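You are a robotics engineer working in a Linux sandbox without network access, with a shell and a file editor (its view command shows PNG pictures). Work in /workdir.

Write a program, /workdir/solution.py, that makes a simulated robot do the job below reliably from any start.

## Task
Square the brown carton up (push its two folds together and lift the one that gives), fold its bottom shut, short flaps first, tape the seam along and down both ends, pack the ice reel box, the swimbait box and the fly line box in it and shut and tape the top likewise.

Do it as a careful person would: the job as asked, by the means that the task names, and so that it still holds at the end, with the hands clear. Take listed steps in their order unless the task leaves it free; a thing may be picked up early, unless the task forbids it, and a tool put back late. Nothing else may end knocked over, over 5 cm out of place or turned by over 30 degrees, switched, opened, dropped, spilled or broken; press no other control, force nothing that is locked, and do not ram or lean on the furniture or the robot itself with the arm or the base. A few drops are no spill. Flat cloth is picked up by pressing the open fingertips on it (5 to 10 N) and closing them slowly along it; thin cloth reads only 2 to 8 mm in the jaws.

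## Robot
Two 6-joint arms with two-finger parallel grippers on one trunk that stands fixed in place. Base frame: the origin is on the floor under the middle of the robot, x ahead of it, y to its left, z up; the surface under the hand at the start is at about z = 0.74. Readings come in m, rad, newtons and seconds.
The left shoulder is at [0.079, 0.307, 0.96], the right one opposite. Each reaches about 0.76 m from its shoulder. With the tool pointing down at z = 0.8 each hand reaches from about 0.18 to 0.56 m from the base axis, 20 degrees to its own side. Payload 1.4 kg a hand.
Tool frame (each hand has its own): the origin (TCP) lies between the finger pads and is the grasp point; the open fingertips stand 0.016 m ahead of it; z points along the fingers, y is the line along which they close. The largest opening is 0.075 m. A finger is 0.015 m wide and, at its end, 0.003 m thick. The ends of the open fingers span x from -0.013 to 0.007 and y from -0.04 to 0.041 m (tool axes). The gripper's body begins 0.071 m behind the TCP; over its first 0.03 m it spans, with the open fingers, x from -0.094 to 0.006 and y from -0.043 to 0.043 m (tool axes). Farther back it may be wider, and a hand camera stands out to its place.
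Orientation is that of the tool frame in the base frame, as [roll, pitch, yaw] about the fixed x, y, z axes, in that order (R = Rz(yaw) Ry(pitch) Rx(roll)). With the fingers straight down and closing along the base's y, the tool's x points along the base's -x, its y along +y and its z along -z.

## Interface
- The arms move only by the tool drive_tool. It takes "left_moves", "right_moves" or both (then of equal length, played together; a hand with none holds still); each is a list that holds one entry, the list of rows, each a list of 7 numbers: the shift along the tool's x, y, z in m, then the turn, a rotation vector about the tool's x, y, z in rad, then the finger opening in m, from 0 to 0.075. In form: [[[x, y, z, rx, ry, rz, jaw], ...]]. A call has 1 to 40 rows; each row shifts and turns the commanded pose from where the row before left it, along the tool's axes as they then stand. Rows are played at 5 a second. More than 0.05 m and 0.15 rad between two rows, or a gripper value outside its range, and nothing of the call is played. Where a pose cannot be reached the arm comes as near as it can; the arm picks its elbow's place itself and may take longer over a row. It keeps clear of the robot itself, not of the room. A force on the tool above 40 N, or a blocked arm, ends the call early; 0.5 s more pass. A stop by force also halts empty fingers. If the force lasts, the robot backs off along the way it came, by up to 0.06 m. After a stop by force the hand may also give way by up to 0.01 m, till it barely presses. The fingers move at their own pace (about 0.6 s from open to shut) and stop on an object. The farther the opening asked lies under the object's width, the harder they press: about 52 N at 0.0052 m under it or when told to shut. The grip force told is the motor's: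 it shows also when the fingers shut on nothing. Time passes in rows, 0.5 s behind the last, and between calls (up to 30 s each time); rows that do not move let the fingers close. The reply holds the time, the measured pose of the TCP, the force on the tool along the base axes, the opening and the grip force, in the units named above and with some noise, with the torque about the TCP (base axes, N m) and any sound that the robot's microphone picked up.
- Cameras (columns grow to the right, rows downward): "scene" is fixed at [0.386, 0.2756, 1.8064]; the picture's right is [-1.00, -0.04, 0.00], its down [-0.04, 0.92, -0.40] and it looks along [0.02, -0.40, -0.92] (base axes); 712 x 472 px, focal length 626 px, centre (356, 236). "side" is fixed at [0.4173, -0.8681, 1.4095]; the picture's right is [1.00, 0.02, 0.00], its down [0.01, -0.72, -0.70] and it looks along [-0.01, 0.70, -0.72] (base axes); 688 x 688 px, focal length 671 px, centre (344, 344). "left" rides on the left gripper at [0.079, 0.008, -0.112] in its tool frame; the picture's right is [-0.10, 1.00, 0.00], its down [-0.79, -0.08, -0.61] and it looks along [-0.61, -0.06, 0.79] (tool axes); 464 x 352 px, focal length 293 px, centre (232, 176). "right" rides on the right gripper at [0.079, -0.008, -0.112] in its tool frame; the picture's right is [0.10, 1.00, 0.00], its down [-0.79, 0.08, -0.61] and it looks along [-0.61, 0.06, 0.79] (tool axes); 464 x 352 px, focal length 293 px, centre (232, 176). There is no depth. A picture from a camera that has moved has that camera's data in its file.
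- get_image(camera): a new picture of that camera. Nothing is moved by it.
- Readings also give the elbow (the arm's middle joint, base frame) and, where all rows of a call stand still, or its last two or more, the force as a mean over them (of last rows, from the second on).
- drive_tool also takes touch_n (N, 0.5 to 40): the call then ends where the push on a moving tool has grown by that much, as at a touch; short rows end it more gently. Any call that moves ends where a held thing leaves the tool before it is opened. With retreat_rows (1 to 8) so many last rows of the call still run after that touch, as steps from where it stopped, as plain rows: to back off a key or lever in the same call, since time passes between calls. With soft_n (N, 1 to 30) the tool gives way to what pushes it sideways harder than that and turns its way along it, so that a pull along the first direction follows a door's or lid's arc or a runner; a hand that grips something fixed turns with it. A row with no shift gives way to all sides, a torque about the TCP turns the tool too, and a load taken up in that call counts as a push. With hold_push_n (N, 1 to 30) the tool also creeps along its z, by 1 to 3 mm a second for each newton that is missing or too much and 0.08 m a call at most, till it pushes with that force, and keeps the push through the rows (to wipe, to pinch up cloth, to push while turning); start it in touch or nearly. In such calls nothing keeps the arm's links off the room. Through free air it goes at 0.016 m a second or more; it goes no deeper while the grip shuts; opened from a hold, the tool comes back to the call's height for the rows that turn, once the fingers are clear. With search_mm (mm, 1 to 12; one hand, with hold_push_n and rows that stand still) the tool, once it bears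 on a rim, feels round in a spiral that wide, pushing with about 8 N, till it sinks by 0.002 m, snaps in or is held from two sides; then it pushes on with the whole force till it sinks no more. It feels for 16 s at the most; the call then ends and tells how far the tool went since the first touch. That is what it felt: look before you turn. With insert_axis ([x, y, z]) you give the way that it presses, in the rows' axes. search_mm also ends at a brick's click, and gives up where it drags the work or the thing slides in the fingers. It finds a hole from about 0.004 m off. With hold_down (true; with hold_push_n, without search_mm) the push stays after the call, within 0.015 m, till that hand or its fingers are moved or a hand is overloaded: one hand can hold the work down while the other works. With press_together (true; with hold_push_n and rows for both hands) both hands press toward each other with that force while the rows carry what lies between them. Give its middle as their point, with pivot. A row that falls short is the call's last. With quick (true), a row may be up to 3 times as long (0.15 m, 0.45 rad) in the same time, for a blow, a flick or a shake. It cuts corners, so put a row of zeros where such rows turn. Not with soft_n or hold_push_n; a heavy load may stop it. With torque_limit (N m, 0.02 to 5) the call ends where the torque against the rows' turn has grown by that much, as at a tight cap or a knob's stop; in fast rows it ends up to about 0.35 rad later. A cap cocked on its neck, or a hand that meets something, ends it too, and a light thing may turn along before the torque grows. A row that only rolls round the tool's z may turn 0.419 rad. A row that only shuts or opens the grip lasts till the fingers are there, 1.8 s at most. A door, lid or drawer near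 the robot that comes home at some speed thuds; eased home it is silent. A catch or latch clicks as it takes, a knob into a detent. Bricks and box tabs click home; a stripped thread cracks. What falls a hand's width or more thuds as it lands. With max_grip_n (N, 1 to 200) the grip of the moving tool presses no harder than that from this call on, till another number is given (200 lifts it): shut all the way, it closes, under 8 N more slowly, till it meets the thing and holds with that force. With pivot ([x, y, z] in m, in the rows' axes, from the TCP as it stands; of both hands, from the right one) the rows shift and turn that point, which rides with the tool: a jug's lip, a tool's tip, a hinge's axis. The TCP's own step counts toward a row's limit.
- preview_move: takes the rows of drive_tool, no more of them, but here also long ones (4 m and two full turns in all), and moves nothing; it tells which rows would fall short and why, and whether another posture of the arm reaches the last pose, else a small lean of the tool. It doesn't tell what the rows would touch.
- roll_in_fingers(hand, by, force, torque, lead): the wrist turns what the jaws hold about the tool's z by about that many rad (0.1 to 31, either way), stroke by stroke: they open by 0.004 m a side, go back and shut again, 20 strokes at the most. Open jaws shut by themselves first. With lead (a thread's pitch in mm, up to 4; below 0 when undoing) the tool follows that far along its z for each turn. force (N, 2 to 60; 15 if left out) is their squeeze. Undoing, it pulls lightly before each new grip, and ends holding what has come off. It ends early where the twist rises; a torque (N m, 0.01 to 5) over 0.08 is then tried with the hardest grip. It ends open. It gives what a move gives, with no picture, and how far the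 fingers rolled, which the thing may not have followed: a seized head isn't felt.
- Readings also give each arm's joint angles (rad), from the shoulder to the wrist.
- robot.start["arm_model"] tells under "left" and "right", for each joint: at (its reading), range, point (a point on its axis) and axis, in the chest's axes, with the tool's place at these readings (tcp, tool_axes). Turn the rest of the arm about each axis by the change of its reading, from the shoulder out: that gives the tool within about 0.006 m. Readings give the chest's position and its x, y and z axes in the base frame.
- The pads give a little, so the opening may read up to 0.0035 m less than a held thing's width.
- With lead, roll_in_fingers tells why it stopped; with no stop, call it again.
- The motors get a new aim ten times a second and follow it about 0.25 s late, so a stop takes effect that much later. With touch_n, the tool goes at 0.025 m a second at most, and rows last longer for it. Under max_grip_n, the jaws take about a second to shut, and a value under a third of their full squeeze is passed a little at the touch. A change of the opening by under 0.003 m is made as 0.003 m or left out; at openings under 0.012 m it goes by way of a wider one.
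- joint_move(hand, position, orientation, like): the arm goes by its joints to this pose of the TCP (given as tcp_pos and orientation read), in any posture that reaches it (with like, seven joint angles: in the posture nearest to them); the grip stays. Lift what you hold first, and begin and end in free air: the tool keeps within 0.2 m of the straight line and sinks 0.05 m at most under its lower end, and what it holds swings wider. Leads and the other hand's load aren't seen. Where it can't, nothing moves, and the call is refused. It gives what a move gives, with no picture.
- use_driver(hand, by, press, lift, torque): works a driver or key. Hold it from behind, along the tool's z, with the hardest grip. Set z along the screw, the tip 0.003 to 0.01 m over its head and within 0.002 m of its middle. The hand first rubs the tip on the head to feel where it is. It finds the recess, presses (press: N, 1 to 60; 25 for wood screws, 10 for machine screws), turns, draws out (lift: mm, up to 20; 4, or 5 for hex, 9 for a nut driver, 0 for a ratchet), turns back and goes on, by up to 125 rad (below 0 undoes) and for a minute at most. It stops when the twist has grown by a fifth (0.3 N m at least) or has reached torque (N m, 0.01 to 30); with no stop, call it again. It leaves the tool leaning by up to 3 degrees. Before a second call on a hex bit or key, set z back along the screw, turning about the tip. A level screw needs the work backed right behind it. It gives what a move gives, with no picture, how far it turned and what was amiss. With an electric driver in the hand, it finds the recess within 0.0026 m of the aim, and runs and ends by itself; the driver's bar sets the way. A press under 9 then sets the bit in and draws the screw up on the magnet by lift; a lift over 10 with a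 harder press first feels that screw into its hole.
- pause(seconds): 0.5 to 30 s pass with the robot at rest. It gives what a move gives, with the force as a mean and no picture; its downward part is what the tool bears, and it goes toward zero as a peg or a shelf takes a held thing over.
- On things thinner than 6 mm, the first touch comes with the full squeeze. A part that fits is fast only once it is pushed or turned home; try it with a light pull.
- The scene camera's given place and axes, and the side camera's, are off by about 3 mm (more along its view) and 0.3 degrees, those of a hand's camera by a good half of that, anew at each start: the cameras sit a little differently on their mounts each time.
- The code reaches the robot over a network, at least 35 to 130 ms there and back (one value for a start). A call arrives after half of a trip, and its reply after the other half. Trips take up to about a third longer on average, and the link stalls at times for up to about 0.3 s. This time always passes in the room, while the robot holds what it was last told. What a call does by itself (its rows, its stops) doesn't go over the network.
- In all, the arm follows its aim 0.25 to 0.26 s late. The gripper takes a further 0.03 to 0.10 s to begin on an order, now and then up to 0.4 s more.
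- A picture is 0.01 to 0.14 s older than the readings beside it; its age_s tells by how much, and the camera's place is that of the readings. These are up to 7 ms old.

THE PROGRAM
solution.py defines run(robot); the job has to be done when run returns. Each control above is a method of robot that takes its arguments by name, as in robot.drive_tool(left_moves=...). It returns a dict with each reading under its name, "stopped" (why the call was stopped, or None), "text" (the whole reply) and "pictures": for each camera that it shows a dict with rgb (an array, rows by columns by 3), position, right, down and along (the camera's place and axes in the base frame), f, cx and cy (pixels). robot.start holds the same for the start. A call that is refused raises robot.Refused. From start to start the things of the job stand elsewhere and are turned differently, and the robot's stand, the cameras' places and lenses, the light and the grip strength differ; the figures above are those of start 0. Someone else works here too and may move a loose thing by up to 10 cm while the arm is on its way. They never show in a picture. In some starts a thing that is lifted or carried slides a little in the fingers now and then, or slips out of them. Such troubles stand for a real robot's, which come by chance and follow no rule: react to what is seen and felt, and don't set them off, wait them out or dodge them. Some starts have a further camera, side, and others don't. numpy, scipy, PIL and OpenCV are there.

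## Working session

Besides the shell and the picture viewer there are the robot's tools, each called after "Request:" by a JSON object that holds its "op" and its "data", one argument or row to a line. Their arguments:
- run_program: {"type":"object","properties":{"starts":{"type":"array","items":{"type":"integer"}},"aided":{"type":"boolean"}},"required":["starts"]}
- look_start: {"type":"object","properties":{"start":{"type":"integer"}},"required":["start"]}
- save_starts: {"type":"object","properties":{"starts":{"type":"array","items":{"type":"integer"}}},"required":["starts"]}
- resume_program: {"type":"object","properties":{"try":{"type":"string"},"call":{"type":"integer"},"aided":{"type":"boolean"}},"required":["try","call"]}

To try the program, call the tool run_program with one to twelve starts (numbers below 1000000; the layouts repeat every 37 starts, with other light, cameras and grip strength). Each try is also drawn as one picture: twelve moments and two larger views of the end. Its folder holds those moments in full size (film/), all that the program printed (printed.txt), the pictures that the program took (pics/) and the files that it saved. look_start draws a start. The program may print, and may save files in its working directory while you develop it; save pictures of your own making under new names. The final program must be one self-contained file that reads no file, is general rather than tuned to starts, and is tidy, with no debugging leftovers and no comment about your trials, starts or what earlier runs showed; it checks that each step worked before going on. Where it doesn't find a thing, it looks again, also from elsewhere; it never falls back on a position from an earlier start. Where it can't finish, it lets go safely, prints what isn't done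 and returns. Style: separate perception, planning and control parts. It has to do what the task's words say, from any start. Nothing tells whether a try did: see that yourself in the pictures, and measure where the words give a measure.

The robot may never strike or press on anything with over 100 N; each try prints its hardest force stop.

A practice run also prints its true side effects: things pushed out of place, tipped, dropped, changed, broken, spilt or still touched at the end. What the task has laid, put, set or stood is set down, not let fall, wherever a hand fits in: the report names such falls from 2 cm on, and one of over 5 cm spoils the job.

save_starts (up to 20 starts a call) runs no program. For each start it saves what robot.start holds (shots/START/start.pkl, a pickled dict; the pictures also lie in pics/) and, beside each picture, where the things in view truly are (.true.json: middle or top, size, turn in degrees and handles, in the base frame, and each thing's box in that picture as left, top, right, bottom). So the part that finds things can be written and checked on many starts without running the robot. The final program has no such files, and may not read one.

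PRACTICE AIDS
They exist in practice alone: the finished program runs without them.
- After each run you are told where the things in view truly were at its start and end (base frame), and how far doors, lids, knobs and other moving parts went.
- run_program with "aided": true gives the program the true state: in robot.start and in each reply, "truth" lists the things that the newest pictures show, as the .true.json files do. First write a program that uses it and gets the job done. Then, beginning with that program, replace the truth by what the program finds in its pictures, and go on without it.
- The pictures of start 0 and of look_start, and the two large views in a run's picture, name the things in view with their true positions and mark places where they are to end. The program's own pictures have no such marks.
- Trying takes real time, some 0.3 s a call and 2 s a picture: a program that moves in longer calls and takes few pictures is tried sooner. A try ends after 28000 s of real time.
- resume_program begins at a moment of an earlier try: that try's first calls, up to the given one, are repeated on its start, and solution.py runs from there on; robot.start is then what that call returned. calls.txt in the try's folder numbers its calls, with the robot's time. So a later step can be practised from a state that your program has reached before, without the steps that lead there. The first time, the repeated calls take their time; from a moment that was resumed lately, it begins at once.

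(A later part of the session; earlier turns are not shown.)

```bash
cd /workdir && cat src/47_plan_gun.py dev/wrap.py; python3 --version; python3 -c "import coverage" ; ls /tmp/src_* -d; grep -n "between(" src/*
```

```text
# ----------------------------------------------------------------------------------------------
# Planning: taking the tape gun up and laying it down. It is the right hand's tool
# ----------------------------------------------------------------------------------------------

GUN_OPENING, GUN_HOVER = 0.055, 0.06


def gun_grip(camera, along, rake):
    """Tool poses in the gun's frame that take the handle from the hub's side; camera is 1 where that is at the nose."""
    camera, along = np.asarray(camera)[..., None], np.asarray(along)[..., None]
    return pose(along * X + HANDLE[1] * Y - 0.008 * Z, tool_axes(swung(-Z, X, rake), camera * swung(X, Z, rake)))


def gun_grips(gun):
    """All grips on the handle from above that keep off the roll and the plate, and how much speaks against each."""
    camera, along, rake = grid(vec(-1, 1), vec(-0.115, -0.09, -0.075, -0.045), np.arange(-40, 41, 10) * DEG)
    over = quarters_over(gun.frame)
    grips = turned(gun_grip(camera, along, rake), -over * SHUT * X, HANDLE)
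    hand = moved_balls(grips, np.vstack([both_fingers(GUN_OPENING), PALM_BALLS]))
    room = clearance(hand, gun.solids + moved(pose(), gun.screens[:1] if over else [], 0.003))
    costs = np.abs(along + 0.045) + 0.05 * np.abs(rake) + 10 * np.maximum(0.008 - room, 0)
    return grips[room > 0.002], costs[room > 0.002]


def quarters_over(frame):
    """By how many quarter turns about its handle a gun has rolled from lying hub up."""
    return round(np.arctan2(frame[2, 1], frame[2, 2]) / SHUT)


def backed_off(grips):
    """These grips, drawn back square to the handle till the fingers are clear of it."""
    return shifted(grips, -GUN_HOVER * unit(grips[..., :3, 2] * (0, 1, 1)))


def gun_worth(scene, frames, grips):
    """The worth of taking or leaving the gun at these poses with these grips."""
    tools, hovers = ((frames @ poses).reshape(-1, 4, 4) for poses in (grips, backed_off(grips)))
    score = worth("right", [tools, hovers], GUN_OPENING, scene.blocks(GUN))
    return np.where(clearance(arm_balls("right", tools, GUN_OPENING), [TABLE_BLOCK]) > -0.001, score, 0)


def gun_spots(scene, frames, room):
    """Those poses at which the gun lies on the table and clear of other things."""
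    balls = moved_balls(frames, scene.things[GUN].load(pose()))
    free = clearance(balls, scene.blocks(GUN) + TRUNK) > room
    return frames[free & (scene.inland(apply(frames, [ROLL, ROLLER])).min(axis=1) > 0.01)]


def gun_stands(scene, home, grip):
    """Poses beside the work from which the gun can be taken with this grip, the best first."""
    spots = spots_in((0.27, 0.56), (-0.62, -0.39), 0.025)
    frames = gun_spots(scene, scattered(home, spots, np.arange(0, 101, 12) * DEG), 0.03)
    distance, angle = gap(frames, home)
    score = gun_worth(scene, frames, grip)
    rating = np.minimum(score, 0.22) - 0.3 * distance - 0.03 * angle - np.maximum(frames[:, 1, 3] + 0.46, 0)
    order = np.argsort(-rating)
    return some(frames[order[score[order] > 2 * LEAST][:60]], "to lay the " + GUN)


def righting_poses(scene):
    """Poses in which a gun that has fallen on its edge or hub tips a quarter turn toward lying hub up, when let go.

    On its edge, it is left with its handle toward the robot, in reach for the next quarter turn.
    """
    gun = scene.things[GUN]
    over = quarters_over(gun.frame)
    axes, turns = rot(over * 20 * DEG * X), np.arange(0, 360, 30)
    if abs(over) == 2:
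        axes, turns = rot(-104 * DEG * X) @ rot(-12 * DEG * Z), np.arange(-90, 1, 15)
    spots = spots_in((0.3, 0.58), (-0.6, -0.3), 0.04)
    frames = gun_spots(scene, scattered(gun.resting(pose(axes=axes)), spots, turns * DEG), 0.04)
    return frames[np.argsort(-scene.inland(frames[:, :3, 3]))]


def plan_gun_shift(scene, goals):
    """A grip with which the gun can be taken where it is and laid down at one of the goals; and that goal."""
    grips, costs = gun_grips(scene.things[GUN])
    score = np.minimum(gun_worth(scene, scene.things[GUN].frame, grips),
                       gun_worth(scene, goals[:, None], grips).reshape(len(goals), len(grips)))
    rating = 1 + np.minimum(score, 0.2) - costs - np.linspace(0, 0.07, len(goals))[:, None]
    goal, grip = best(some(np.where(score > LEAST, rating, 0), "to lay the " + GUN), "move the " + GUN)
    return grips[grip], goals[goal]



# ======================= development wrapper (not part of the program) =======================
import pickle, sys, types, glob, time, traceback, os, builtins
np.set_printoptions(precision=3, suppress=True, linewidth=220)
def wrap(angle, period=2 * np.pi): return (angle + period / 2) % period - period / 2
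class Dev:
    truth = {}; fresh = (); calls = 0; clock = 0; log = None; job = None; nview = 0
def dlog(*a):
    print(f'[{Dev.calls} {Dev.clock:.0f}s]', *a, file=Dev.log, flush=True)
class Spy:
    def __init__(s, robot):
        s.robot = robot; s.start = robot.start; s.Refused = robot.Refused; s.note(robot.start)
        if NO_SIDE and 'side' in s.start.get('pictures', {}):
            s.start = dict(s.start); s.start['pictures'] = {k: v for k, v in s.start['pictures'].items() if k != 'side'}
    def note(s, r):
        Dev.clock = r.get('clock', Dev.clock)
        for t in r.get('truth') or []:
            n = t['name'].replace('red ', ''); o = Dev.truth.get(n)
            if o and (n in ITEMS or n == GUN) and n not in [v[0] for v in (Dev.job.rig.held.values() if Dev.job else ())] and (np.linalg.norm(np.subtract(t['centre'], o['centre'])) > .004 or abs(t['yaw'] - o['yaw']) > 3):
                dlog('   MOVED', n, o['centre'], o['yaw'], '->', t['centre'], t['yaw'], t['tilt'])
        for t in r.get('truth') or []: Dev.truth[t['name'].replace('brown carton ', '').replace('red ', '')] = t
        Dev.fresh = [t['name'].replace('brown carton ', '').replace('red ', '') for t in r.get('truth') or []]
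    def __getattr__(s, name):
        def call(**kw):
            r = getattr(s.robot, name)(**kw); Dev.calls += 1; s.note(r)
            if name != 'get_image':
                ex = [l for l in r['text'].split('\n') if l and not l.startswith(('left_', 'right_', 'clock', 'chest', 'left joints', 'right joints', 'stops so far'))]
                if ex: dlog('   !', ex)
            return r
        return call
def state():
    T = Dev.truth
    if 'brown carton' not in T: return ''
    g = lambda n: (f"{T[n]['now']:.0f}" + ('' if n in Dev.fresh else '?')) if n in T else '-'
    c = T['brown carton']
    return f"w{g('right wall')} b " + ' '.join(g(n + ' bottom flap') for n in ('left', 'right', 'front', 'back')) + ' t ' + ' '.join(g(n + ' top flap') for n in ('left', 'right', 'front', 'back')) + f" @{c['centre'][0]:.3f},{c['centre'][1]:.3f},{c['centre'][2]:.3f} y{c['yaw']:.0f} t{c['tilt']:.0f}"
def xyy(f): return f"({f[0,3]:.3f},{f[1,3]:.3f},{f[2,3]:.3f},{heading(f[:3,0])/DEG:.0f})"
def error(thing):
    T = Dev.truth
    if thing.name not in T: return 'no truth'
    t = T[thing.name]; stale = '' if thing.name in Dev.fresh else '(stale)'
    if thing.name == CARTON:
        mine = [thing.blocks()[k].frame[:3, 3] for k in (6, 9)]
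        e = min((m - t['centre'] for m in mine), key=np.linalg.norm)
        ax = np.array(T['front bottom flap']['axis']) if 'front bottom flap' in T else swung(X, Y, t['yaw'] * DEG)
        return f"err{(1000*e).round(1)} {wrap(heading(thing.frame[:3,0])-heading(ax),np.pi)/DEG:+.1f}d lean{thing.lean/DEG:.1f} up{(thing.upper/DEG).round()} {stale} {state()}"
    return f"err{(1000*(thing.frame[:3,3]-t['centre'])).round(1)} {wrap(heading(thing.frame[:3,0])-t['yaw']*DEG,2*np.pi if thing.name==GUN else np.pi)/DEG:+.1f}d tilt{t['tilt']} {stale}"
def caller(skip=('follow', 'play', 'f', 'travel', 'look', 'rest', 'make_way')):
    f = sys._getframe(2); names = []
    while f and f.f_code.co_name in skip: names.append(f.f_code.co_name); f = f.f_back
    return f'{f.f_code.co_name}:{f.f_lineno}' + ('>travel' if 'travel' in names else '')
def patch(cls, name, after):
    old = getattr(cls, name)
    def f(s, *a, **k):
        r = old(s, *a, **k); after(s, r, *a, **k); return r
    setattr(cls, name, f)
def true_blocks():
    out = {}
    for n, t in Dev.truth.items():
        if 'pivot' in t:
            c, a = np.array(t['centre']), unit(np.array(t['axis'], float)); o = c - t['pivot']; o = unit(o - a * (o @ a))
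            short = n.split()[0] in ('left', 'right')
            size = (FLAP, (0.143 if short else 0.213), BOARD) if 'flap' in n else ((0.15, 0.0934, BOARD) if short else (0.22, 0.101, BOARD))
            out[''.join(w[0] for w in n.split()) + ('' if n in Dev.fresh else '?')] = Block(pose(c, np.column_stack([o, a, cross(o, a)])), size)
        elif n in ITEMS and t['tilt'] < 10: out[n[:3]] = Block(upright(vec(*t['centre']), t['yaw'] * DEG), ITEMS[n][1])
        elif n == GUN and t['tilt'] < 10:
            for k, b in enumerate(moved(upright(vec(*t['centre']), t['yaw'] * DEG), tape_gun().solids)): out[f'gun{min(k,2)}' + "'" * (k - 2)] = b
    out['table'] = TABLE_BLOCK
    return out
def contacts(rig, h, near=.003):
    balls = rig.balls(h); o = ''
    for n, b in true_blocks().items():
        if h in rig.held and n[:3] in rig.held[h][0]: continue
        d = b.distance(balls[:, :3]) - balls[:, 3]
        for g, sl in (('f', FINGERS), ('P', PALM), ('L', LINKS), ('H', slice(59, None))):
            if len(d[sl]) and d[sl].min() < near: k = d[sl].argmin(); o += f" {g}{k % 15 if g == 'f' else k}:{n}{1000*d[sl].min():+.0f}"
    return o
def after_follow(s, r, paths, *a, **k):
    o = caller()
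    for h in paths:
        d = inverse(s.sent[h]) @ read_pose(s.reading, h)
        o += f" | {h[0]}{s.at(h)[:3,3]} e{(1000*(read_pose(s.reading,h)[:3,3]-s.sent[h][:3,3])).round()} {np.linalg.norm(rotvec_of(d))/DEG:.1f}d F{s.force(h).round()} g{1000*s.gap(h):.0f}{contacts(s, h)}"
        if h in s.held and s.held[h][0] in Dev.fresh:
            n, g = s.held[h]; f = s.at(h) @ inverse(g); o += f" held{(1000 * (np.array(Dev.truth[n]['centre']) - f[:3, 3]) @ s.at(h)[:3, :3]).round()}"
    dlog(o + (roller_note(s) if 'right' in paths else ''), '' if 'travel' in o else state())
patch(Rig, 'follow', after_follow)
_follow = Rig.follow
def f(s, paths, *a, **k):
    who = caller().split(':')[0]; n = len(next(iter(paths.values())))
    if who not in SPLIT.split(',') or n < 4 or 'travel' in caller(): return _follow(s, paths, *a, **k)
    for i in range(0, n, 2):
        r = _follow(s, {h: p[i:i + 2] for h, p in paths.items()}, *a, **k)
        if KEEP_VIEWS:
            c = 'side' if 'side' in s.calibration.cameras else 'scene'
            cv2.imwrite(f'snap_{Dev.calls:04d}.png', np.asarray(s.robot.get_image(camera=c)['pictures'][c]['rgb'], np.uint8)[..., ::-1])
    return r
Rig.follow = f
patch(Rig, 'set_fingers', lambda s, r, h, *a, **k: dlog('fingers', h, f"{1000*s.gap(h):.1f}mm {s.reading[h+'_gripper_force']}N"))
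patch(Rig, 'pause', lambda s, r, *a: dlog('pause', a, state()))
patch(Lookout, 'locate', lambda s, r, name, views, *a: dlog('LOC', name, xyy(r.frame), [v.camera[:2] for v in views], error(r)))
patch(Lookout, 'search', lambda s, r, thing, *a: dlog('FOUND', r.name, xyy(r.frame), error(r)))
patch(Lookout, 'inspect_flaps', lambda s, r, *a: dlog('FLAPS', xyy(s.scene.carton.frame), error(s.scene.carton)))
patch(Calibration, 'fit', lambda s, r, *a: dlog('CAL', r.hits, r.shown, [(s.offsets[h] / DEG).round(1) for h in HANDS], error(r.thing)))
_view_init = View.__init__
def view_init(s, camera, picture, calibration, arms):
    _view_init(s, camera, picture, calibration, arms)
    s.recipe = (int(np.asarray(picture['rgb'], np.int64).sum()), {k: v for k, v in picture.items() if k != 'rgb'}, [np.float32(a) for a in arms])
View.__init__ = view_init
def keep(kind, *what):
    with open('fits.pkl', 'ab') as h: Dump(h).dump((Dev.calls, kind, dict(Dev.truth), *what))
_refined = refined
def after_load(s, g, hand, *a, **k):
    n = s.rig.held[hand][0]; t = Dev.truth.get(n); f = s.scene.things[n].frame; o = ''
    if t:
        o = f"err{(1000*(f[:3,3]-t['centre']) @ f[:3,:3]).round(1)}"
        if n == GUN: o += f" handle{(1000*(apply(f,HANDLE)-t['handles'][0]) @ f[:3,:3]).round(1)}"
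    dlog('LOAD', n, g[:3, 3].round(4), g[:3, 2].round(3), o, '' if n in Dev.fresh else '(stale)')
patch(Lookout, 'inspect_load', after_load)
def refined(views, thing, *a):
    fit = _refined(views, thing, *a)
    if sys._getframe(1).f_code.co_name in ('glance', '<genexpr>', 'inspect_flaps', 'inspect_load') and sys._getframe(2).f_code.co_name != 'find':
        dlog('   fit', thing.name, fit.hits, fit.shown, f'{fit.share:.2f}'); keep('refined', views, thing, a, fit.thing)
    return fit
_find = find
def find(views, thing, *a):
    fit = _find(views, thing, *a); dlog('   find', thing.name, fit.hits, fit.shown, f'{fit.share:.2f}', len(views)); keep('find', views, thing, a, fit.thing); return fit
_wfr = with_flap_read
def with_flap_read(views, carton, index, hiding, trust=2.0):
    r = _wfr(views, carton, index, hiding, trust)
    if abs(r.upper[index] - carton.upper[index]) > 12 * DEG: dlog('   flap', index, round(carton.upper[index] / DEG), '->', round(r.upper[index] / DEG)); keep('flap', views, carton, (hiding, index, trust), r)
    return r
class Dump(pickle.Pickler):
    def persistent_id(s, o):
        if isinstance(o, Spy): return 'robot'
        if isinstance(o, View): return ('view', o.camera, o.frame, *o.recipe)
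        if isinstance(o, (type, types.FunctionType)) and globals().get(o.__name__) is o: return o.__name__
    def reducer_override(s, o):
        if globals().get(type(o).__name__) is type(o) and hasattr(o, '__dict__') and type(o).__module__ == Dev.__module__: return (object.__new__, (type(o),), o.__dict__)
        return NotImplemented
def dump(o, f):
    with open(f, 'wb') as h: Dump(h).dump(o)
    np.savetxt(f[:-3] + 'key', state_key(o[0].rig.reading))
def state_key(r): return vec(r['clock'] / 1000, *r['left_tcp_pos'], *r['right_tcp_pos'], *r['left_joint angles'], *r['right_joint angles'])
def undump(f, robot=None):
    class U(pickle.Unpickler):
        def persistent_load(s, p): return robot if p == 'robot' else globals()[p]
    return U(open(f, 'rb')).load()
def run(robot):
    Dev.log = open('log.txt', 'w'); spy = Spy(robot); first = 0; t0 = time.time()
    if robot.start['clock'] > 0:
        f = os.environ.get('STATE') or RESUME
        if not f.endswith('pkl'):
            f = min(glob.glob('/workdir/runs/*/state_*.key'), key=lambda p: np.abs(np.loadtxt(p) - state_key(robot.start)).sum())[:-3] + 'pkl'
            print('state', f[14:], np.abs(np.loadtxt(f[:-3] + 'key') - state_key(robot.start)).sum().round(3))
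        job, first, Dev.calls, Dev.truth = undump(f, spy); job.rig.reading = robot.start if 'left_tcp_pos' in robot.start else job.rig.reading
        Dev.fresh = (); job.rig.calibration.take(job.rig.calibration.values)
    else: job = Job(spy)
    Dev.job = job
    for k, (name, step) in enumerate(job.steps()):
        if k < first: continue
        if k >= STOP_BEFORE: break
        job.rig.pause(0.5); dump((job, k, Dev.calls, Dev.truth), f'state_{k}.pkl'); dlog('=====', k, name, f'real={time.time()-t0:.0f}')
        try: step()
        except Exception:
            tb = traceback.extract_tb(sys.exc_info()[2]); print('FAILED', k, name, repr(sys.exc_info()[1]), '<'.join(f'{f.name}:{f.lineno}' for f in tb[::-1][:6])); return
    job.rig.pause(0.5); dump((job, k + (k < STOP_BEFORE), Dev.calls, Dev.truth), f'state_{k + (k < STOP_BEFORE)}.pkl')
    print(f'end call {Dev.calls} t={Dev.clock:.0f} real={time.time()-t0:.0f}', state())
_print = builtins.print
def print(*a, **k):
    _print(*a, **k)
    if 'file' not in k and Dev.log: _print('PRINT', *a, file=Dev.log, flush=True)
def revive(robot, f):
    """For experiments at any call: the job of an earlier state, with the hands where they are now."""
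    Dev.log = open('log.txt', 'w'); spy = Spy(robot)
    job, _, _, truth = undump('/workdir/runs/' + f, spy); Dev.truth = {**truth, **Dev.truth}; Dev.job = job; rig = job.rig; rig.calibration.take(rig.calibration.values)
    rig.reading = robot.start if 'left_tcp_pos' in robot.start else spy.pause(seconds=.5)
    rig.sent = {h: read_pose(rig.reading, h) for h in HANDS}
    rig.openings = {h: 0 if rig.reading[h + '_gripper_force'] > 2 else min(rig.gap(h), OPEN) for h in HANDS}
    return job
_tape_contrasts = tape_contrasts if 'tape_contrasts' in globals() else None
def tape_contrasts(*a):
    r = _tape_contrasts(*a); dlog('TAPE', r.round(2)); return r
def roller_note(rig):
    if rig.held.get('right', [0])[0] != GUN or GUN not in Dev.truth or 'handles' not in Dev.truth[GUN]: return ''
    F = inverse(rig.scene.carton.frame); g = F @ rig.at('right') @ inverse(rig.held['right'][1]); t = Dev.truth[GUN]
    c, h = (apply(F, vec(*p)) for p in (t['centre'], t['handles'][0]))
    a = np.arctan2((c - h)[2], (c - h)[0]) - np.arctan2(.017, .091); r = c + ROLLER[0] * swung(X, Z, a) + ROLLER[1] * swung(Z, -X, a)
    return f" roller{(1000*apply(g, ROLLER)).round()} true{(1000*r).round()}" if abs(r[1]) < .03 and abs(r[0]) < .2 else ''
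import warnings
warnings.showwarning = lambda m, *a, **k: Dev.log and dlog('WARN', m, [f"{f.name}:{f.lineno}" for f in traceback.extract_stack()[-7:-2]])
Python 3.13.15
/tmp/src_077
/tmp/src_080
/tmp/src_081
/tmp/src_083
/tmp/src_087
/tmp/src_090
/tmp/src_092
/tmp/src_098
/tmp/src_099
/tmp/src_100
src/10_geometry.py:97:def between(first, second, share):
src/43_plan_flat.py:39:        way = between(carton.frame, goal, np.linspace(0, share, 9))
src/45_plan_carry.py:9:    way = between(thing.frame, goal @ pose(axes=rot(-roll)), shares) @ pose(axes=rot(shares[:, None] * roll))
src/46_plan_items.py:112:        tools = np.array([shifted(first, 0.04 * Z), *(between(first, last, share) for share in np.linspace(0, 1, 5)),
src/49_plan_places.py:55:        sweep = between(scene.carton.place() @ FLAT_MIDDLE, squaring_place @ FLAT_MIDDLE, np.linspace(0, 1, 6))
src/60_rig.py:14:    return [between(poses[k], poses[k + 1], place - k)
src/60_rig.py:69:                    aim = between(path[k], path[k + 1], share)
src/70_job.py:363:        rig.follow({"right": [between(shift @ hover, tool, 0.5), tool]}, 0.08, still=1)Traceback (most recent call last):
  File "<string>", line 1, in <module>
    import coverage
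ModuleNotFoundError: No module named 'coverage'
```

View /workdir/runs/101_start217/film.png

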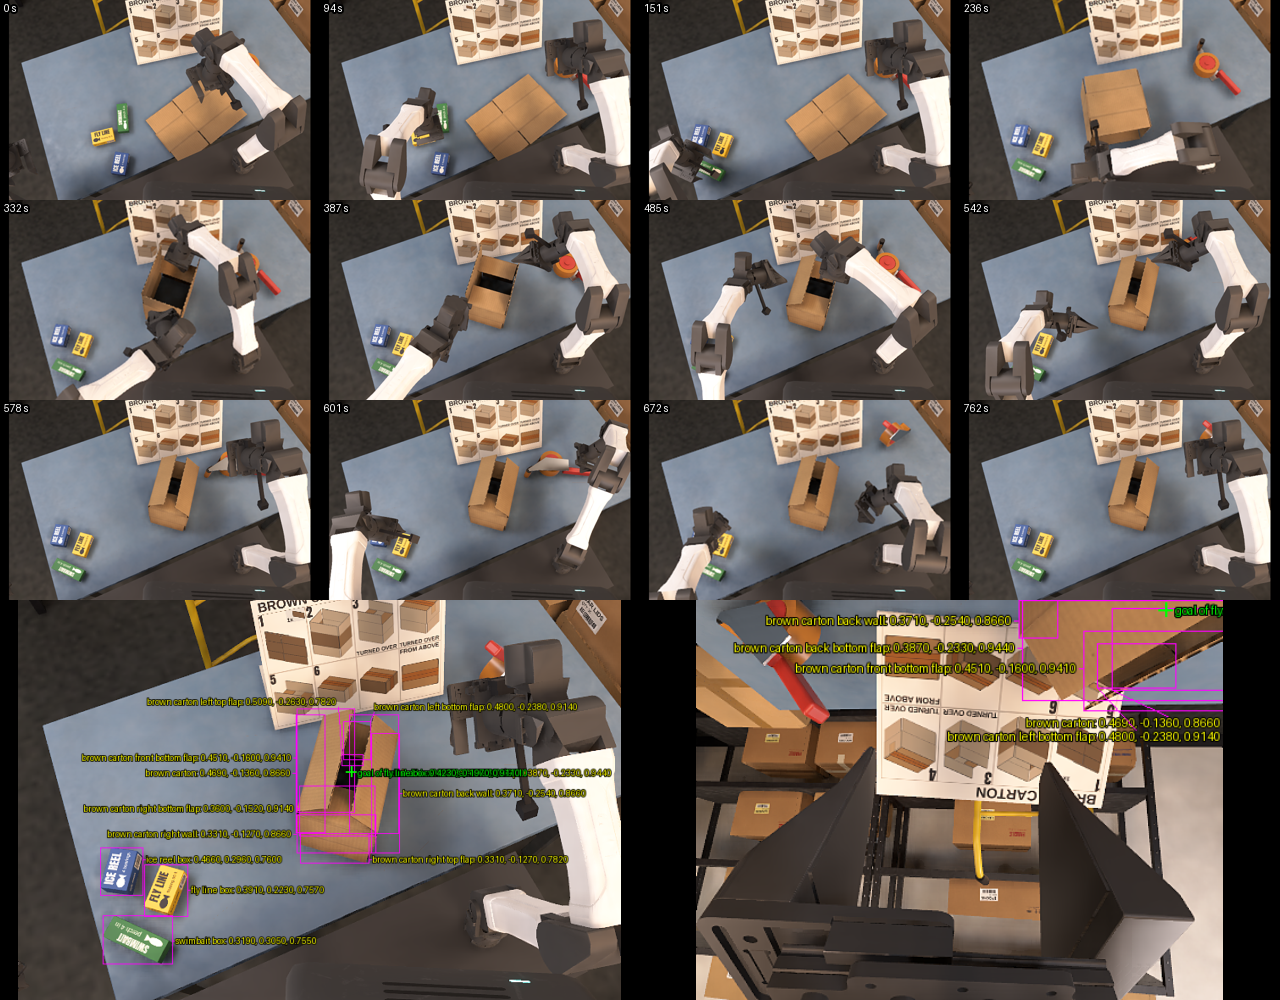

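```bash
cd /workdir && ls runs/101_start217 runs/101_start217/film; ls runs/101_start217/pics | tail -60 | grep png | tr '\n' ' '; tail -75 runs/101_start217/calls.txt | tr '\n' ';'
```

```text
runs/101_start217:
calls.txt
film
film.png
pics
printed.txt
solution.py

runs/101_start217/film:
00_0s.png
01_94s.png
02_151s.png
03_236s.png
04_332s.png
05_387s.png
06_485s.png
07_542s.png
08_578s.png
09_601s.png
10_672s.png
11_762s.png
340_side.png 341_right.png 346_scene.png 347_side.png 348_scene.png 349_side.png 350_right.png 353_right.png 355_left.png 356_scene.png 357_side.png 359_left.png 362_scene.png 363_side.png 364_right.png 373_scene.png 374_side.png 375_right.png 378_scene.png 379_side.png 382_right.png 385_right.png 387_left.png 390_left.png 394_right.png 396_left.png 398_right.png 401_left.png 403_right.png 405_right.png 310 560.0 s get_image;311 560.1 s get_image;312 562.3 s drive_tool;313 562.4 s get_image;314 562.5 s get_image;315 562.6 s get_image;316 569.0 s drive_tool;317 569.0 s get_image;318 569.2 s get_image;319 569.3 s get_image;320 571.8 s drive_tool;321 574.0 s drive_tool;322 577.1 s drive_tool;323 578.1 s drive_tool;324 578.2 s get_image;325 578.3 s get_image;326 578.6 s get_image;327 578.7 s get_image;328 578.8 s get_image;329 583.5 s drive_tool;330 584.5 s drive_tool;331 584.6 s get_image;332 588.0 s drive_tool;333 588.1 s get_image;334 588.3 s get_image;335 588.4 s get_image;336 591.9 s drive_tool;337 592.0 s get_image;338 600.4 s drive_tool;339 601.4 s drive_tool;340 601.5 s get_image;341 601.6 s get_image;342 601.8 s get_image;343 603.5 s drive_tool;344 605.3 s drive_tool;345 606.7 s drive_tool;346 614.5 s drive_tool;347 615.9 s drive_tool;348 617.1 s drive_tool;349 619.4 s drive_tool;350 620.8 s drive_tool;351 620.9 s get_image;352 621.0 s get_image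;353 621.1 s get_image;354 625.1 s drive_tool;355 629.0 s drive_tool;356 629.1 s get_image;357 629.2 s get_image;358 633.9 s drive_tool;359 635.0 s drive_tool;360 635.1 s get_image;361 640.9 s drive_tool;362 642.0 s drive_tool;363 642.0 s get_image;364 651.1 s drive_tool;365 651.2 s get_image;366 659.1 s drive_tool;367 660.2 s drive_tool;368 660.3 s get_image;369 671.6 s drive_tool;370 672.6 s drive_tool;371 672.8 s get_image;372 683.2 s drive_tool;373 683.3 s get_image;374 696.0 s drive_tool;375 696.1 s get_image;376 710.1 s drive_tool;377 710.3 s get_image;378 726.0 s drive_tool;379 726.1 s get_image;380 742.2 s drive_tool;381 742.3 s get_image;382 757.7 s drive_tool;383 759.5 s drive_tool;384 762.4 s drive_tool;
```

```bash
cd /workdir && cat src/22_shapes.py; sed -n 1,175p src/32_finding.py
```

```text
# ----------------------------------------------------------------------------------------------
# Shapes of the things. A carton's frame lies amid its walls, x along the seam, z toward the end at work
# ----------------------------------------------------------------------------------------------

TABLE = 0.74
BOARD, FLAP = 0.0035, 0.0764
INSIDE, OUTSIDE = vec(0.22, 0.15), vec(0.227, 0.157, 0.101)
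SIDES = (X, -X, Y, -Y)
SHORTS, LONGS = (0, 1), (2, 3)
SHUT = np.pi / 2
LID = 0.0524
FLAT = 2 * DEG
CARTON, GUN, LEAFLET = "brown carton", "tape gun", "leaflet"
ITEMS = {"ice reel box": ("blue", (0.085, 0.056, 0.04)),
         "fly line box": ("yellow", (0.09, 0.052, 0.035)),
         "swimbait box": ("green", (0.125, 0.045, 0.03))}
HANDLE, ROLL, ROLLER = vec(-0.091, -0.017, 0), vec(0.036, 0.0085, 0), vec(0.1415, -0.0505, 0)
ROLLER_RADIUS, GUN_WEIGHT, GUN_WEIGHT_POINT = 0.012, 4.0, vec(0.02, 0, 0)
GUN_ON_HUB = rot(-4 * DEG * Y) @ rot(np.pi * X)
GUN_ON_EDGE = [rot(roll * X) @ rot(pitch * DEG * Z) for roll, pitch in ((-SHUT, -21), (-SHUT, 48), (SHUT, 7))]
CORNERS = np.column_stack(grid(*[[-1, 1]] * 3))


class Block:
    """A box."""

    def __init__(self, frame, size):
        self.frame, self.half = frame, np.asarray(size, float) / 2

    def corners(self):
        return apply(self.frame, CORNERS * self.half)

    def local(self, points):
        return (points - self.frame[:3, 3]) @ self.frame[:3, :3]

    def distance(self, points):
        beyond = np.abs(self.local(points)) - self.half
        outside = np.maximum(beyond, 0)
        return np.sqrt(dot(outside, outside)) + np.minimum(beyond.max(axis=-1), 0)

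    def hides(self, eye, points):
        """Whether the box lies between the eye and each point."""
        start, way = self.local(eye), self.local(points) - self.local(eye) + 1e-12
        first, second = (-self.half - start) / way, (self.half - start) / way
        enters, leaves = np.minimum(first, second).max(axis=-1), np.maximum(first, second).min(axis=-1)
        return (enters < leaves) & (enters < 1) & (leaves > 0)

    def balls(self, pitch=0.04):
        """Balls that fill the box."""
        radius = min(self.half.min(), pitch / 2)
        ticks = [np.linspace(radius - h, h - radius, int(np.ceil(2 * (h - radius) / pitch)) + 1) for h in self.half]
        points = np.column_stack(grid(*ticks))
        return np.column_stack([apply(self.frame, points), np.full(len(points), radius)])

    def rim(self, inset, pitch):
        """Points a little within the box's edges."""
        half = np.maximum(self.half - inset, 0)
        points = np.column_stack(grid(*[np.linspace(-h, h, int(np.ceil(2 * h / pitch)) + 1) for h in half]))
        return apply(self.frame, points[np.isclose(np.abs(points), half).sum(axis=1) >= 2])


def moved(frame, blocks, grown=0.0):
    return [Block(frame @ block.frame, 2 * (block.half + grown)) for block in blocks]


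def disc(middle, radius, height, strips=6):
    size = 2 * radius * np.cos(np.pi / 2 / strips), 2 * radius * np.sin(np.pi / 2 / strips), height
    return [Block(upright(middle, np.pi * k / strips), size) for k in range(strips)]


def crease(side):
    """The middle of the upper crease of the wall that faces this way."""
    return side * (np.append(INSIDE, 0) + BOARD) / 2 + Z * (0.0467 if side[0] else 0.0506)


def span(side):
    return INSIDE[1] if side[0] else INSIDE[0]


def wall(side):
    return Block(pose(crease(side) * (1, 1, 0), np.column_stack([Z, cross(side, Z), side])),
                 (2 * crease(side)[2], span(side), BOARD))


def flap(side, angle, end=1):
    """A flap of the upper (1) or lower (-1) end; its x runs out from the crease and its z faces outward."""
    out, face = swung(end * Z, -side, angle), swung(side, end * Z, angle)
    return Block(pose(crease(side) * (1, 1, end) + out * FLAP / 2, np.column_stack([out, cross(face, out), face])),
                 (FLAP, span(side) - 2 * BOARD, BOARD))


def lying(place, opened):
    """The frame of a carton that lies on a long wall at this place, whose x runs to the fold that lifts."""
    height = BOARD + INSIDE[1] / 2 * np.sin(opened)
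    return place @ pose(height * Z + INSIDE[1] / 2 * np.cos(opened) * X, np.column_stack([X, Z, -Y]))


class Thing:
    """Something on the table: coloured parts to know it by, screens that may hide these, solid blocks, and a pose."""

    screens = ()

    def __init__(self, name, parts, solids, screens=()):
        self.name, self.parts, self.solids, self.screens = name, parts, solids, screens
        self.frame = None

    def blocks(self, grown=0.0):
        return [] if self.frame is None else moved(self.frame, self.solids, grown)

    def corners(self):
        return np.vstack([block.corners() for block in self.solids])

    def hull(self):
        low, high = self.corners().min(axis=0), self.corners().max(axis=0)
        return Block(self.frame @ pose((low + high) / 2), high - low)

    def load(self, grip):
        """The thing as balls in the frame of the tool that holds it so."""
        return np.vstack([block.balls(0.03) for block in moved(inverse(grip), self.solids)])

    def resting(self, frames):
        """These poses, raised or lowered onto the table."""
        return shifted(frames, (TABLE - apply(frames, self.corners())[..., 2].min(axis=-1))[..., None] * Z)


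class Carton(Thing):
    """Four walls that may lean, with flaps at both ends; their angles are in the order of SIDES."""

    def __init__(self, lean=FLAT - SHUT, upper=(0, 0, 0, 0), lower=(0, 0, 0, 0), frame=None):
        self.lean, self.upper, self.lower = lean, vec(*upper), vec(*lower)
        hinge = -INSIDE[1] / 2 * Y
        skew = INSIDE[1] * (swung(Y, -X, lean) - Y)
        self.seats = [shifted(turned(pose(), lean * Z, hinge + side * INSIDE[0] / 2), -skew / 2) if side[0]
                      else pose(skew * side[1] / 2) for side in SIDES]
        solids = [moved(seat, [wall(side), flap(side, high), flap(side, low, -1)])
                  for seat, side, high, low in zip(self.seats, SIDES, upper, lower)]
        super().__init__(CARTON, {"card": sum(solids, [])}, sum(solids, []))
        self.frame = frame

    def changed(self, **changes):
        return Carton(**{"lean": self.lean, "upper": self.upper, "lower": self.lower, "frame": self.frame, **changes})

    def folded(self, flaps, angle):
        return self.changed(upper=np.where(np.isin(range(4), flaps), angle, self.upper))

    def seat(self, index):
        """The frame in which one wall and its flaps lie as they would in a square carton."""
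        return self.frame @ self.seats[index]

    def without_flap(self, index):
        return [block for k, block in enumerate(self.blocks()) if k != 3 * index + 1]

    def squared(self, index):
        """The carton with its walls square, and one of them where it is."""
        return self.changed(lean=0, frame=self.seat(index))

    def place(self):
        """Where the lower wall of a lying carton is."""
        return self.frame @ inverse(lying(pose(), self.lean + SHUT))

    def is_flat(self):
        return self.lean < 2 * FLAT - SHUT

    def stands(self):
        return self.frame[2, 2] > 0.7

    def half_turned(self):
        """The same carton, described with its x and y reversed."""
        order = [1, 0, 3, 2]
        return Carton(self.lean, self.upper[order], self.lower[order], self.frame @ pose(axes=rot(np.pi * Z)))

    def rightward(self):
        """The same carton, described with its x toward the robot's right."""
        return self.half_turned() if self.frame[1, 0] > 0 else self

    def like(self, frame):
        """The same carton, described so that it rests as at this pose and is turned least from it."""
        return min(self, self.half_turned(),
                   key=lambda twin: gap(twin.frame, frame)[1] - 4 * twin.frame[2, :3] @ frame[2, :3])

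    def other_end(self):
        """The same carton, described with the other end as the one at work."""
        order = [0, 1, 3, 2]
        return Carton(-self.lean, self.lower[order], self.upper[order], self.frame @ pose(axes=rot(np.pi * X)))


def opening_stages(place):
    """The carton lying at a place: squared up, half open and flat."""
    return [Carton(opened - SHUT, frame=lying(place, opened)) for opened in (85 * DEG, 45 * DEG, FLAT)]


def item(name):
    colour, size = ITEMS[name]
    return Thing(name, {colour: [Block(pose(), size)]}, [Block(pose(), size)])


def tape_gun():
    """Its x runs from the handle to the nose; it lies on its steel plate, with z up."""
    handle = Block(pose(HANDLE), (0.125, 0.022, 0.032))
    nose = Block(pose((0.1215, -0.035, 0)), (0.064, 0.055, 0.058))
    plate = Block(pose((0.03, 0, -0.028)), (0.15, 0.058, 0.002))
    rounded_handle = [Block(pose(HANDLE), size) for size in ((0.125, 0.022, 0.026), (0.125, 0.014, 0.034))]
    return Thing(GUN, {"red": rounded_handle + disc(ROLL + 0.0225 * Z, 0.0375, 0.003)},
                 [handle, nose] + disc(ROLL, 0.054, 0.058, strips=3),
                 [plate] + disc(ROLL - 0.004 * Z, 0.052, 0.044, strips=3))


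def leaflet():
    """A board that leans back from its lower edge, with a stand behind it."""
    up = swung(Z, X, 24 * DEG)
    board = Block(pose(0.1475 * up, np.column_stack([up, Y, cross(up, Y)])), (0.295, 0.42, 0.002))
    return Thing(LEAFLET, {"paper": [board]}, [board, Block(pose((0.145, 0, 0.1)), (0.11, 0.42, 0.2))])


# ----------------------------------------------------------------------------------------------
# Perception: calibration, and finding the things
# ----------------------------------------------------------------------------------------------

JOINT_DOUBT = vec(0.5, 1.0, 1.0, 2.0, 2.0, 3.0) * DEG
BASE_DOUBT, BASE_LEAN = vec(0.003, 0.003, 0.002, 0.3 * DEG, 0.45 * DEG, 0.1 * DEG), -0.7 * DEG * Y
MOUNT_DOUBT = vec(*[0.0018] * 3, *[0.2 * DEG] * 3)
FIXED_DOUBT = vec(0.003, 0.003, 0.006, *[0.3 * DEG] * 3)
PLACE_DOUBT = vec(0.03, 0.03, 0.3)
GRIP_DOUBT = vec(0.008, 0.001, 0.008, 0.5 * DEG, 8 * DEG, 0.5 * DEG)
NARROWING = (0.024, 0.012, 0.006, 0.003, 0.003)


def read_pose(reading, hand):
    return pose(reading[hand + "_tcp_pos"], Rotation.from_euler("xyz", reading[hand + "_orientation"]).as_matrix())


def nudged(frame, values):
    """A pose slid along the table and turned about its own place."""
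    return shifted(turned(frame, values[2] * Z, frame[:3, 3]), (values[0], values[1], 0))


def weights_of(lines):
    """Neighbouring points of an outline err together, so each counts for only a part of a measurement."""
    return 0.15 * np.concatenate([line.weights for line in lines])


def drifts_of(lines):
    """How the misses of all outlines change as each of their views drifts."""
    return block_diag(*[line.normals for line in lines])


class Calibration:
    """What lies between the told poses of hands and cameras and the true ones.

    Each joint reads a little off. The readings are made good for the fingertips in front of the shoulder,
    which acts as a shift of the arm's base.
    """

    def __init__(self, start):
        self.cameras = list(start["pictures"])
        self.mounts = {hand: inverse(read_pose(start, hand)) @ camera_frame(start["pictures"][hand]) for hand in HANDS}
        self.doubt = np.concatenate([JOINT_DOUBT, BASE_DOUBT] * 2
                                    + [MOUNT_DOUBT if camera in HANDS else FIXED_DOUBT for camera in self.cameras])
        self.take(np.zeros(len(self.doubt)))

    def take(self, values):
        self.values, self.offsets, self.bases = values, {}, {}
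        for hand, (offsets, base) in zip(HANDS, values[:24].reshape(2, 2, 6)):
            home = pose(ARM_BASE[hand] + (0.31, 0, -0.1), rot(np.pi * Y))
            shift = base[:3] + (bent(hand, home, 0) - bent(hand, home, offsets))[:3, 3]
            self.offsets[hand] = offsets
            self.bases[hand] = shifted(turned(pose(), BASE_LEAN + base[3:], home[:3, 3]), shift)
            ARM_ERRORS[hand] = self.bases[hand], offsets + sag(hand, home)

    def bent(self, hand, tool, sense):
        return bent(hand, tool, sense * (self.offsets[hand] + sag(hand, tool))) @ inverse(bent(hand, tool, 0)) @ tool

    def true(self, hand, read):
        return self.bases[hand] @ self.bent(hand, read, 1)

    def read(self, hand, true):
        return self.bent(hand, inverse(self.bases[hand]) @ true, -1)

    def camera(self, camera, given):
        if camera in HANDS:
            given = self.true(camera, given @ inverse(self.mounts[camera])) @ self.mounts[camera]
        error = self.values[24:].reshape(-1, 6)[self.cameras.index(camera)]
        return given @ pose(error[:3], rot(error[3:]))

    def fit(self, views, carton, hiding):
        """Fit all errors, and the carton's place, to its outline in many views."""
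        start, count = carton.frame, len(self.values)
        spread = np.concatenate([self.doubt, PLACE_DOUBT / 3, np.full(2 * len(views), 0.001)])
        values = np.zeros(len(spread))

        def misses(trial):
            self.take(trial[:count])
            carton.frame = nudged(start, trial[count:count + 3])
            for view in views:
                view.frame = self.camera(view.camera, view.given)
            blocks = carton.blocks()
            return np.concatenate([line.misses(blocks) for line in lines])

        for within in (0.036, 0.03) + NARROWING:
            lines = [Outline(view, carton.blocks(), hiding).search("card", within) for view in views]
            values = adjust(misses, weights_of(lines), values, spread, within / 3, drifts_of(lines))
            left_over = misses(values)
        return Fit(carton, *agreement(lines, left_over))


class Fit:
    """A thing as fitted to some views: how many points of its outline they show, and what share lie on edges."""

    def __init__(self, thing, hits, shown):
        self.thing, self.hits, self.shown, self.share = thing, hits, shown, hits / max(shown, 1)
        self.merit = hits * self.share


def best_fit(fits):
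    return max(fits, key=lambda fit: fit.merit)


def at(thing, frame):
    twin = copy.copy(thing)
    twin.frame = frame
    return twin


def variants(thing, holder=None):
    """The thing as a function of the values that pictures can correct, and how far each may be off."""
    if holder is not None:
        seat = inverse(holder) @ thing.frame
        return lambda values: at(thing, holder @ pose(values[:3], rot(values[3:6])) @ seat), GRIP_DOUBT
    if not isinstance(thing, Carton) or thing.is_flat():
        return lambda values: at(thing, nudged(thing.frame, values)), PLACE_DOUBT

    unbent, braced = np.abs(thing.upper) < 12 * DEG, max(*thing.upper[:2], *thing.lower[:2]) > 80 * DEG
    lean, upper = thing.lean * (not braced), thing.upper * ~unbent

    def shape(values):
        carton = thing.changed(lean=lean + values[3], upper=upper + values[4:])
        return at(carton, carton.resting(nudged(thing.frame, values)))

    loose = np.select([unbent, np.abs(upper - SHUT) < 12 * DEG], [2, 1], 8) if thing.stands() else np.ones(4)
    return shape, np.concatenate([PLACE_DOUBT, np.append(2 if braced else 5 if thing.stands() else 20, loose) * DEG])


def refined(views, thing, hiding, narrowing=NARROWING, holder=None):
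    """Fit a thing to the views from nearby: on the table, or in the fingers of a tool at the holder's pose.

    No camera is known exactly, so each view may drift a little across its line of sight.
    """
    shape, own_spread = variants(thing, holder)
    count, spread = len(own_spread), np.append(own_spread, np.repeat([view.doubt for view in views], 2))
    values = np.zeros(len(spread))
    (colour, _), = thing.parts.items()

    def seen(trial):
        variant = shape(trial[:count])
        return moved(variant.frame, variant.parts[colour])

    def misses(trial):
        blocks = seen(trial)
        return np.concatenate([line.misses(blocks) for line in lines])

    for within in narrowing:
        blocks, screens = seen(values), moved(shape(values[:count]).frame, thing.screens)
        lines = [Outline(view, blocks, hiding + screens).search(colour, within, drift)
                 for view, drift in zip(views, values[count:].reshape(-1, 2))]
        values = adjust(misses, weights_of(lines), values, spread, within / 3, drifts_of(lines))
    return Fit(shape(values[:count]), *agreement(lines, misses(values) + drifts_of(lines) @ values[count:]))


def board_edges(boards, ends=(1,)):
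    """Points along the sides and the far or near end of boards, the way off the board there, and its normal."""
    across, along = np.linspace(-0.92, 0.92, 12), np.linspace(-0.3, 0.9, 5)
    edges = [(end * X, across[:, None] * Y) for end in ends] + [(side * Y, along[:, None] * X) for side in (-1, 1)]
    points, outward = np.vstack([out + run for out, run in edges]), np.vstack([out + 0 * run for out, run in edges])
    return (np.array([apply(board.frame, points * board.half) for board in boards]),
            np.array([outward @ board.frame[:3, :3].T for board in boards]),
            np.array([[board.frame[:3, 2]] for board in boards]))


def edge_evidence(view, points, outward, normals, hiding):
    """How plainly card ends at each of these points: from a little below zero to one; zero out of sight or edge-on."""
    contrast = 0
    for offset in (0.003, 0.006):
        inside, outside = (view.project(points + sense * offset * outward) for sense in (-1, 1))
        shade = np.log(sample(view.light, inside) / sample(view.light, outside))
        card = sample(view.like("card"), inside)
        change = 2.5 * np.abs(shade) + 1 - sample(view.like("card"), outside)
        contrast += card * np.minimum(change, 1) - 0.3 * (1 - card)
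    facing = dot(unit(view.frame[:3, 3] - points), normals)
    on_face = points - 0.004 * outward + 0.6 * BOARD * np.sign(facing)[..., None] * normals
```

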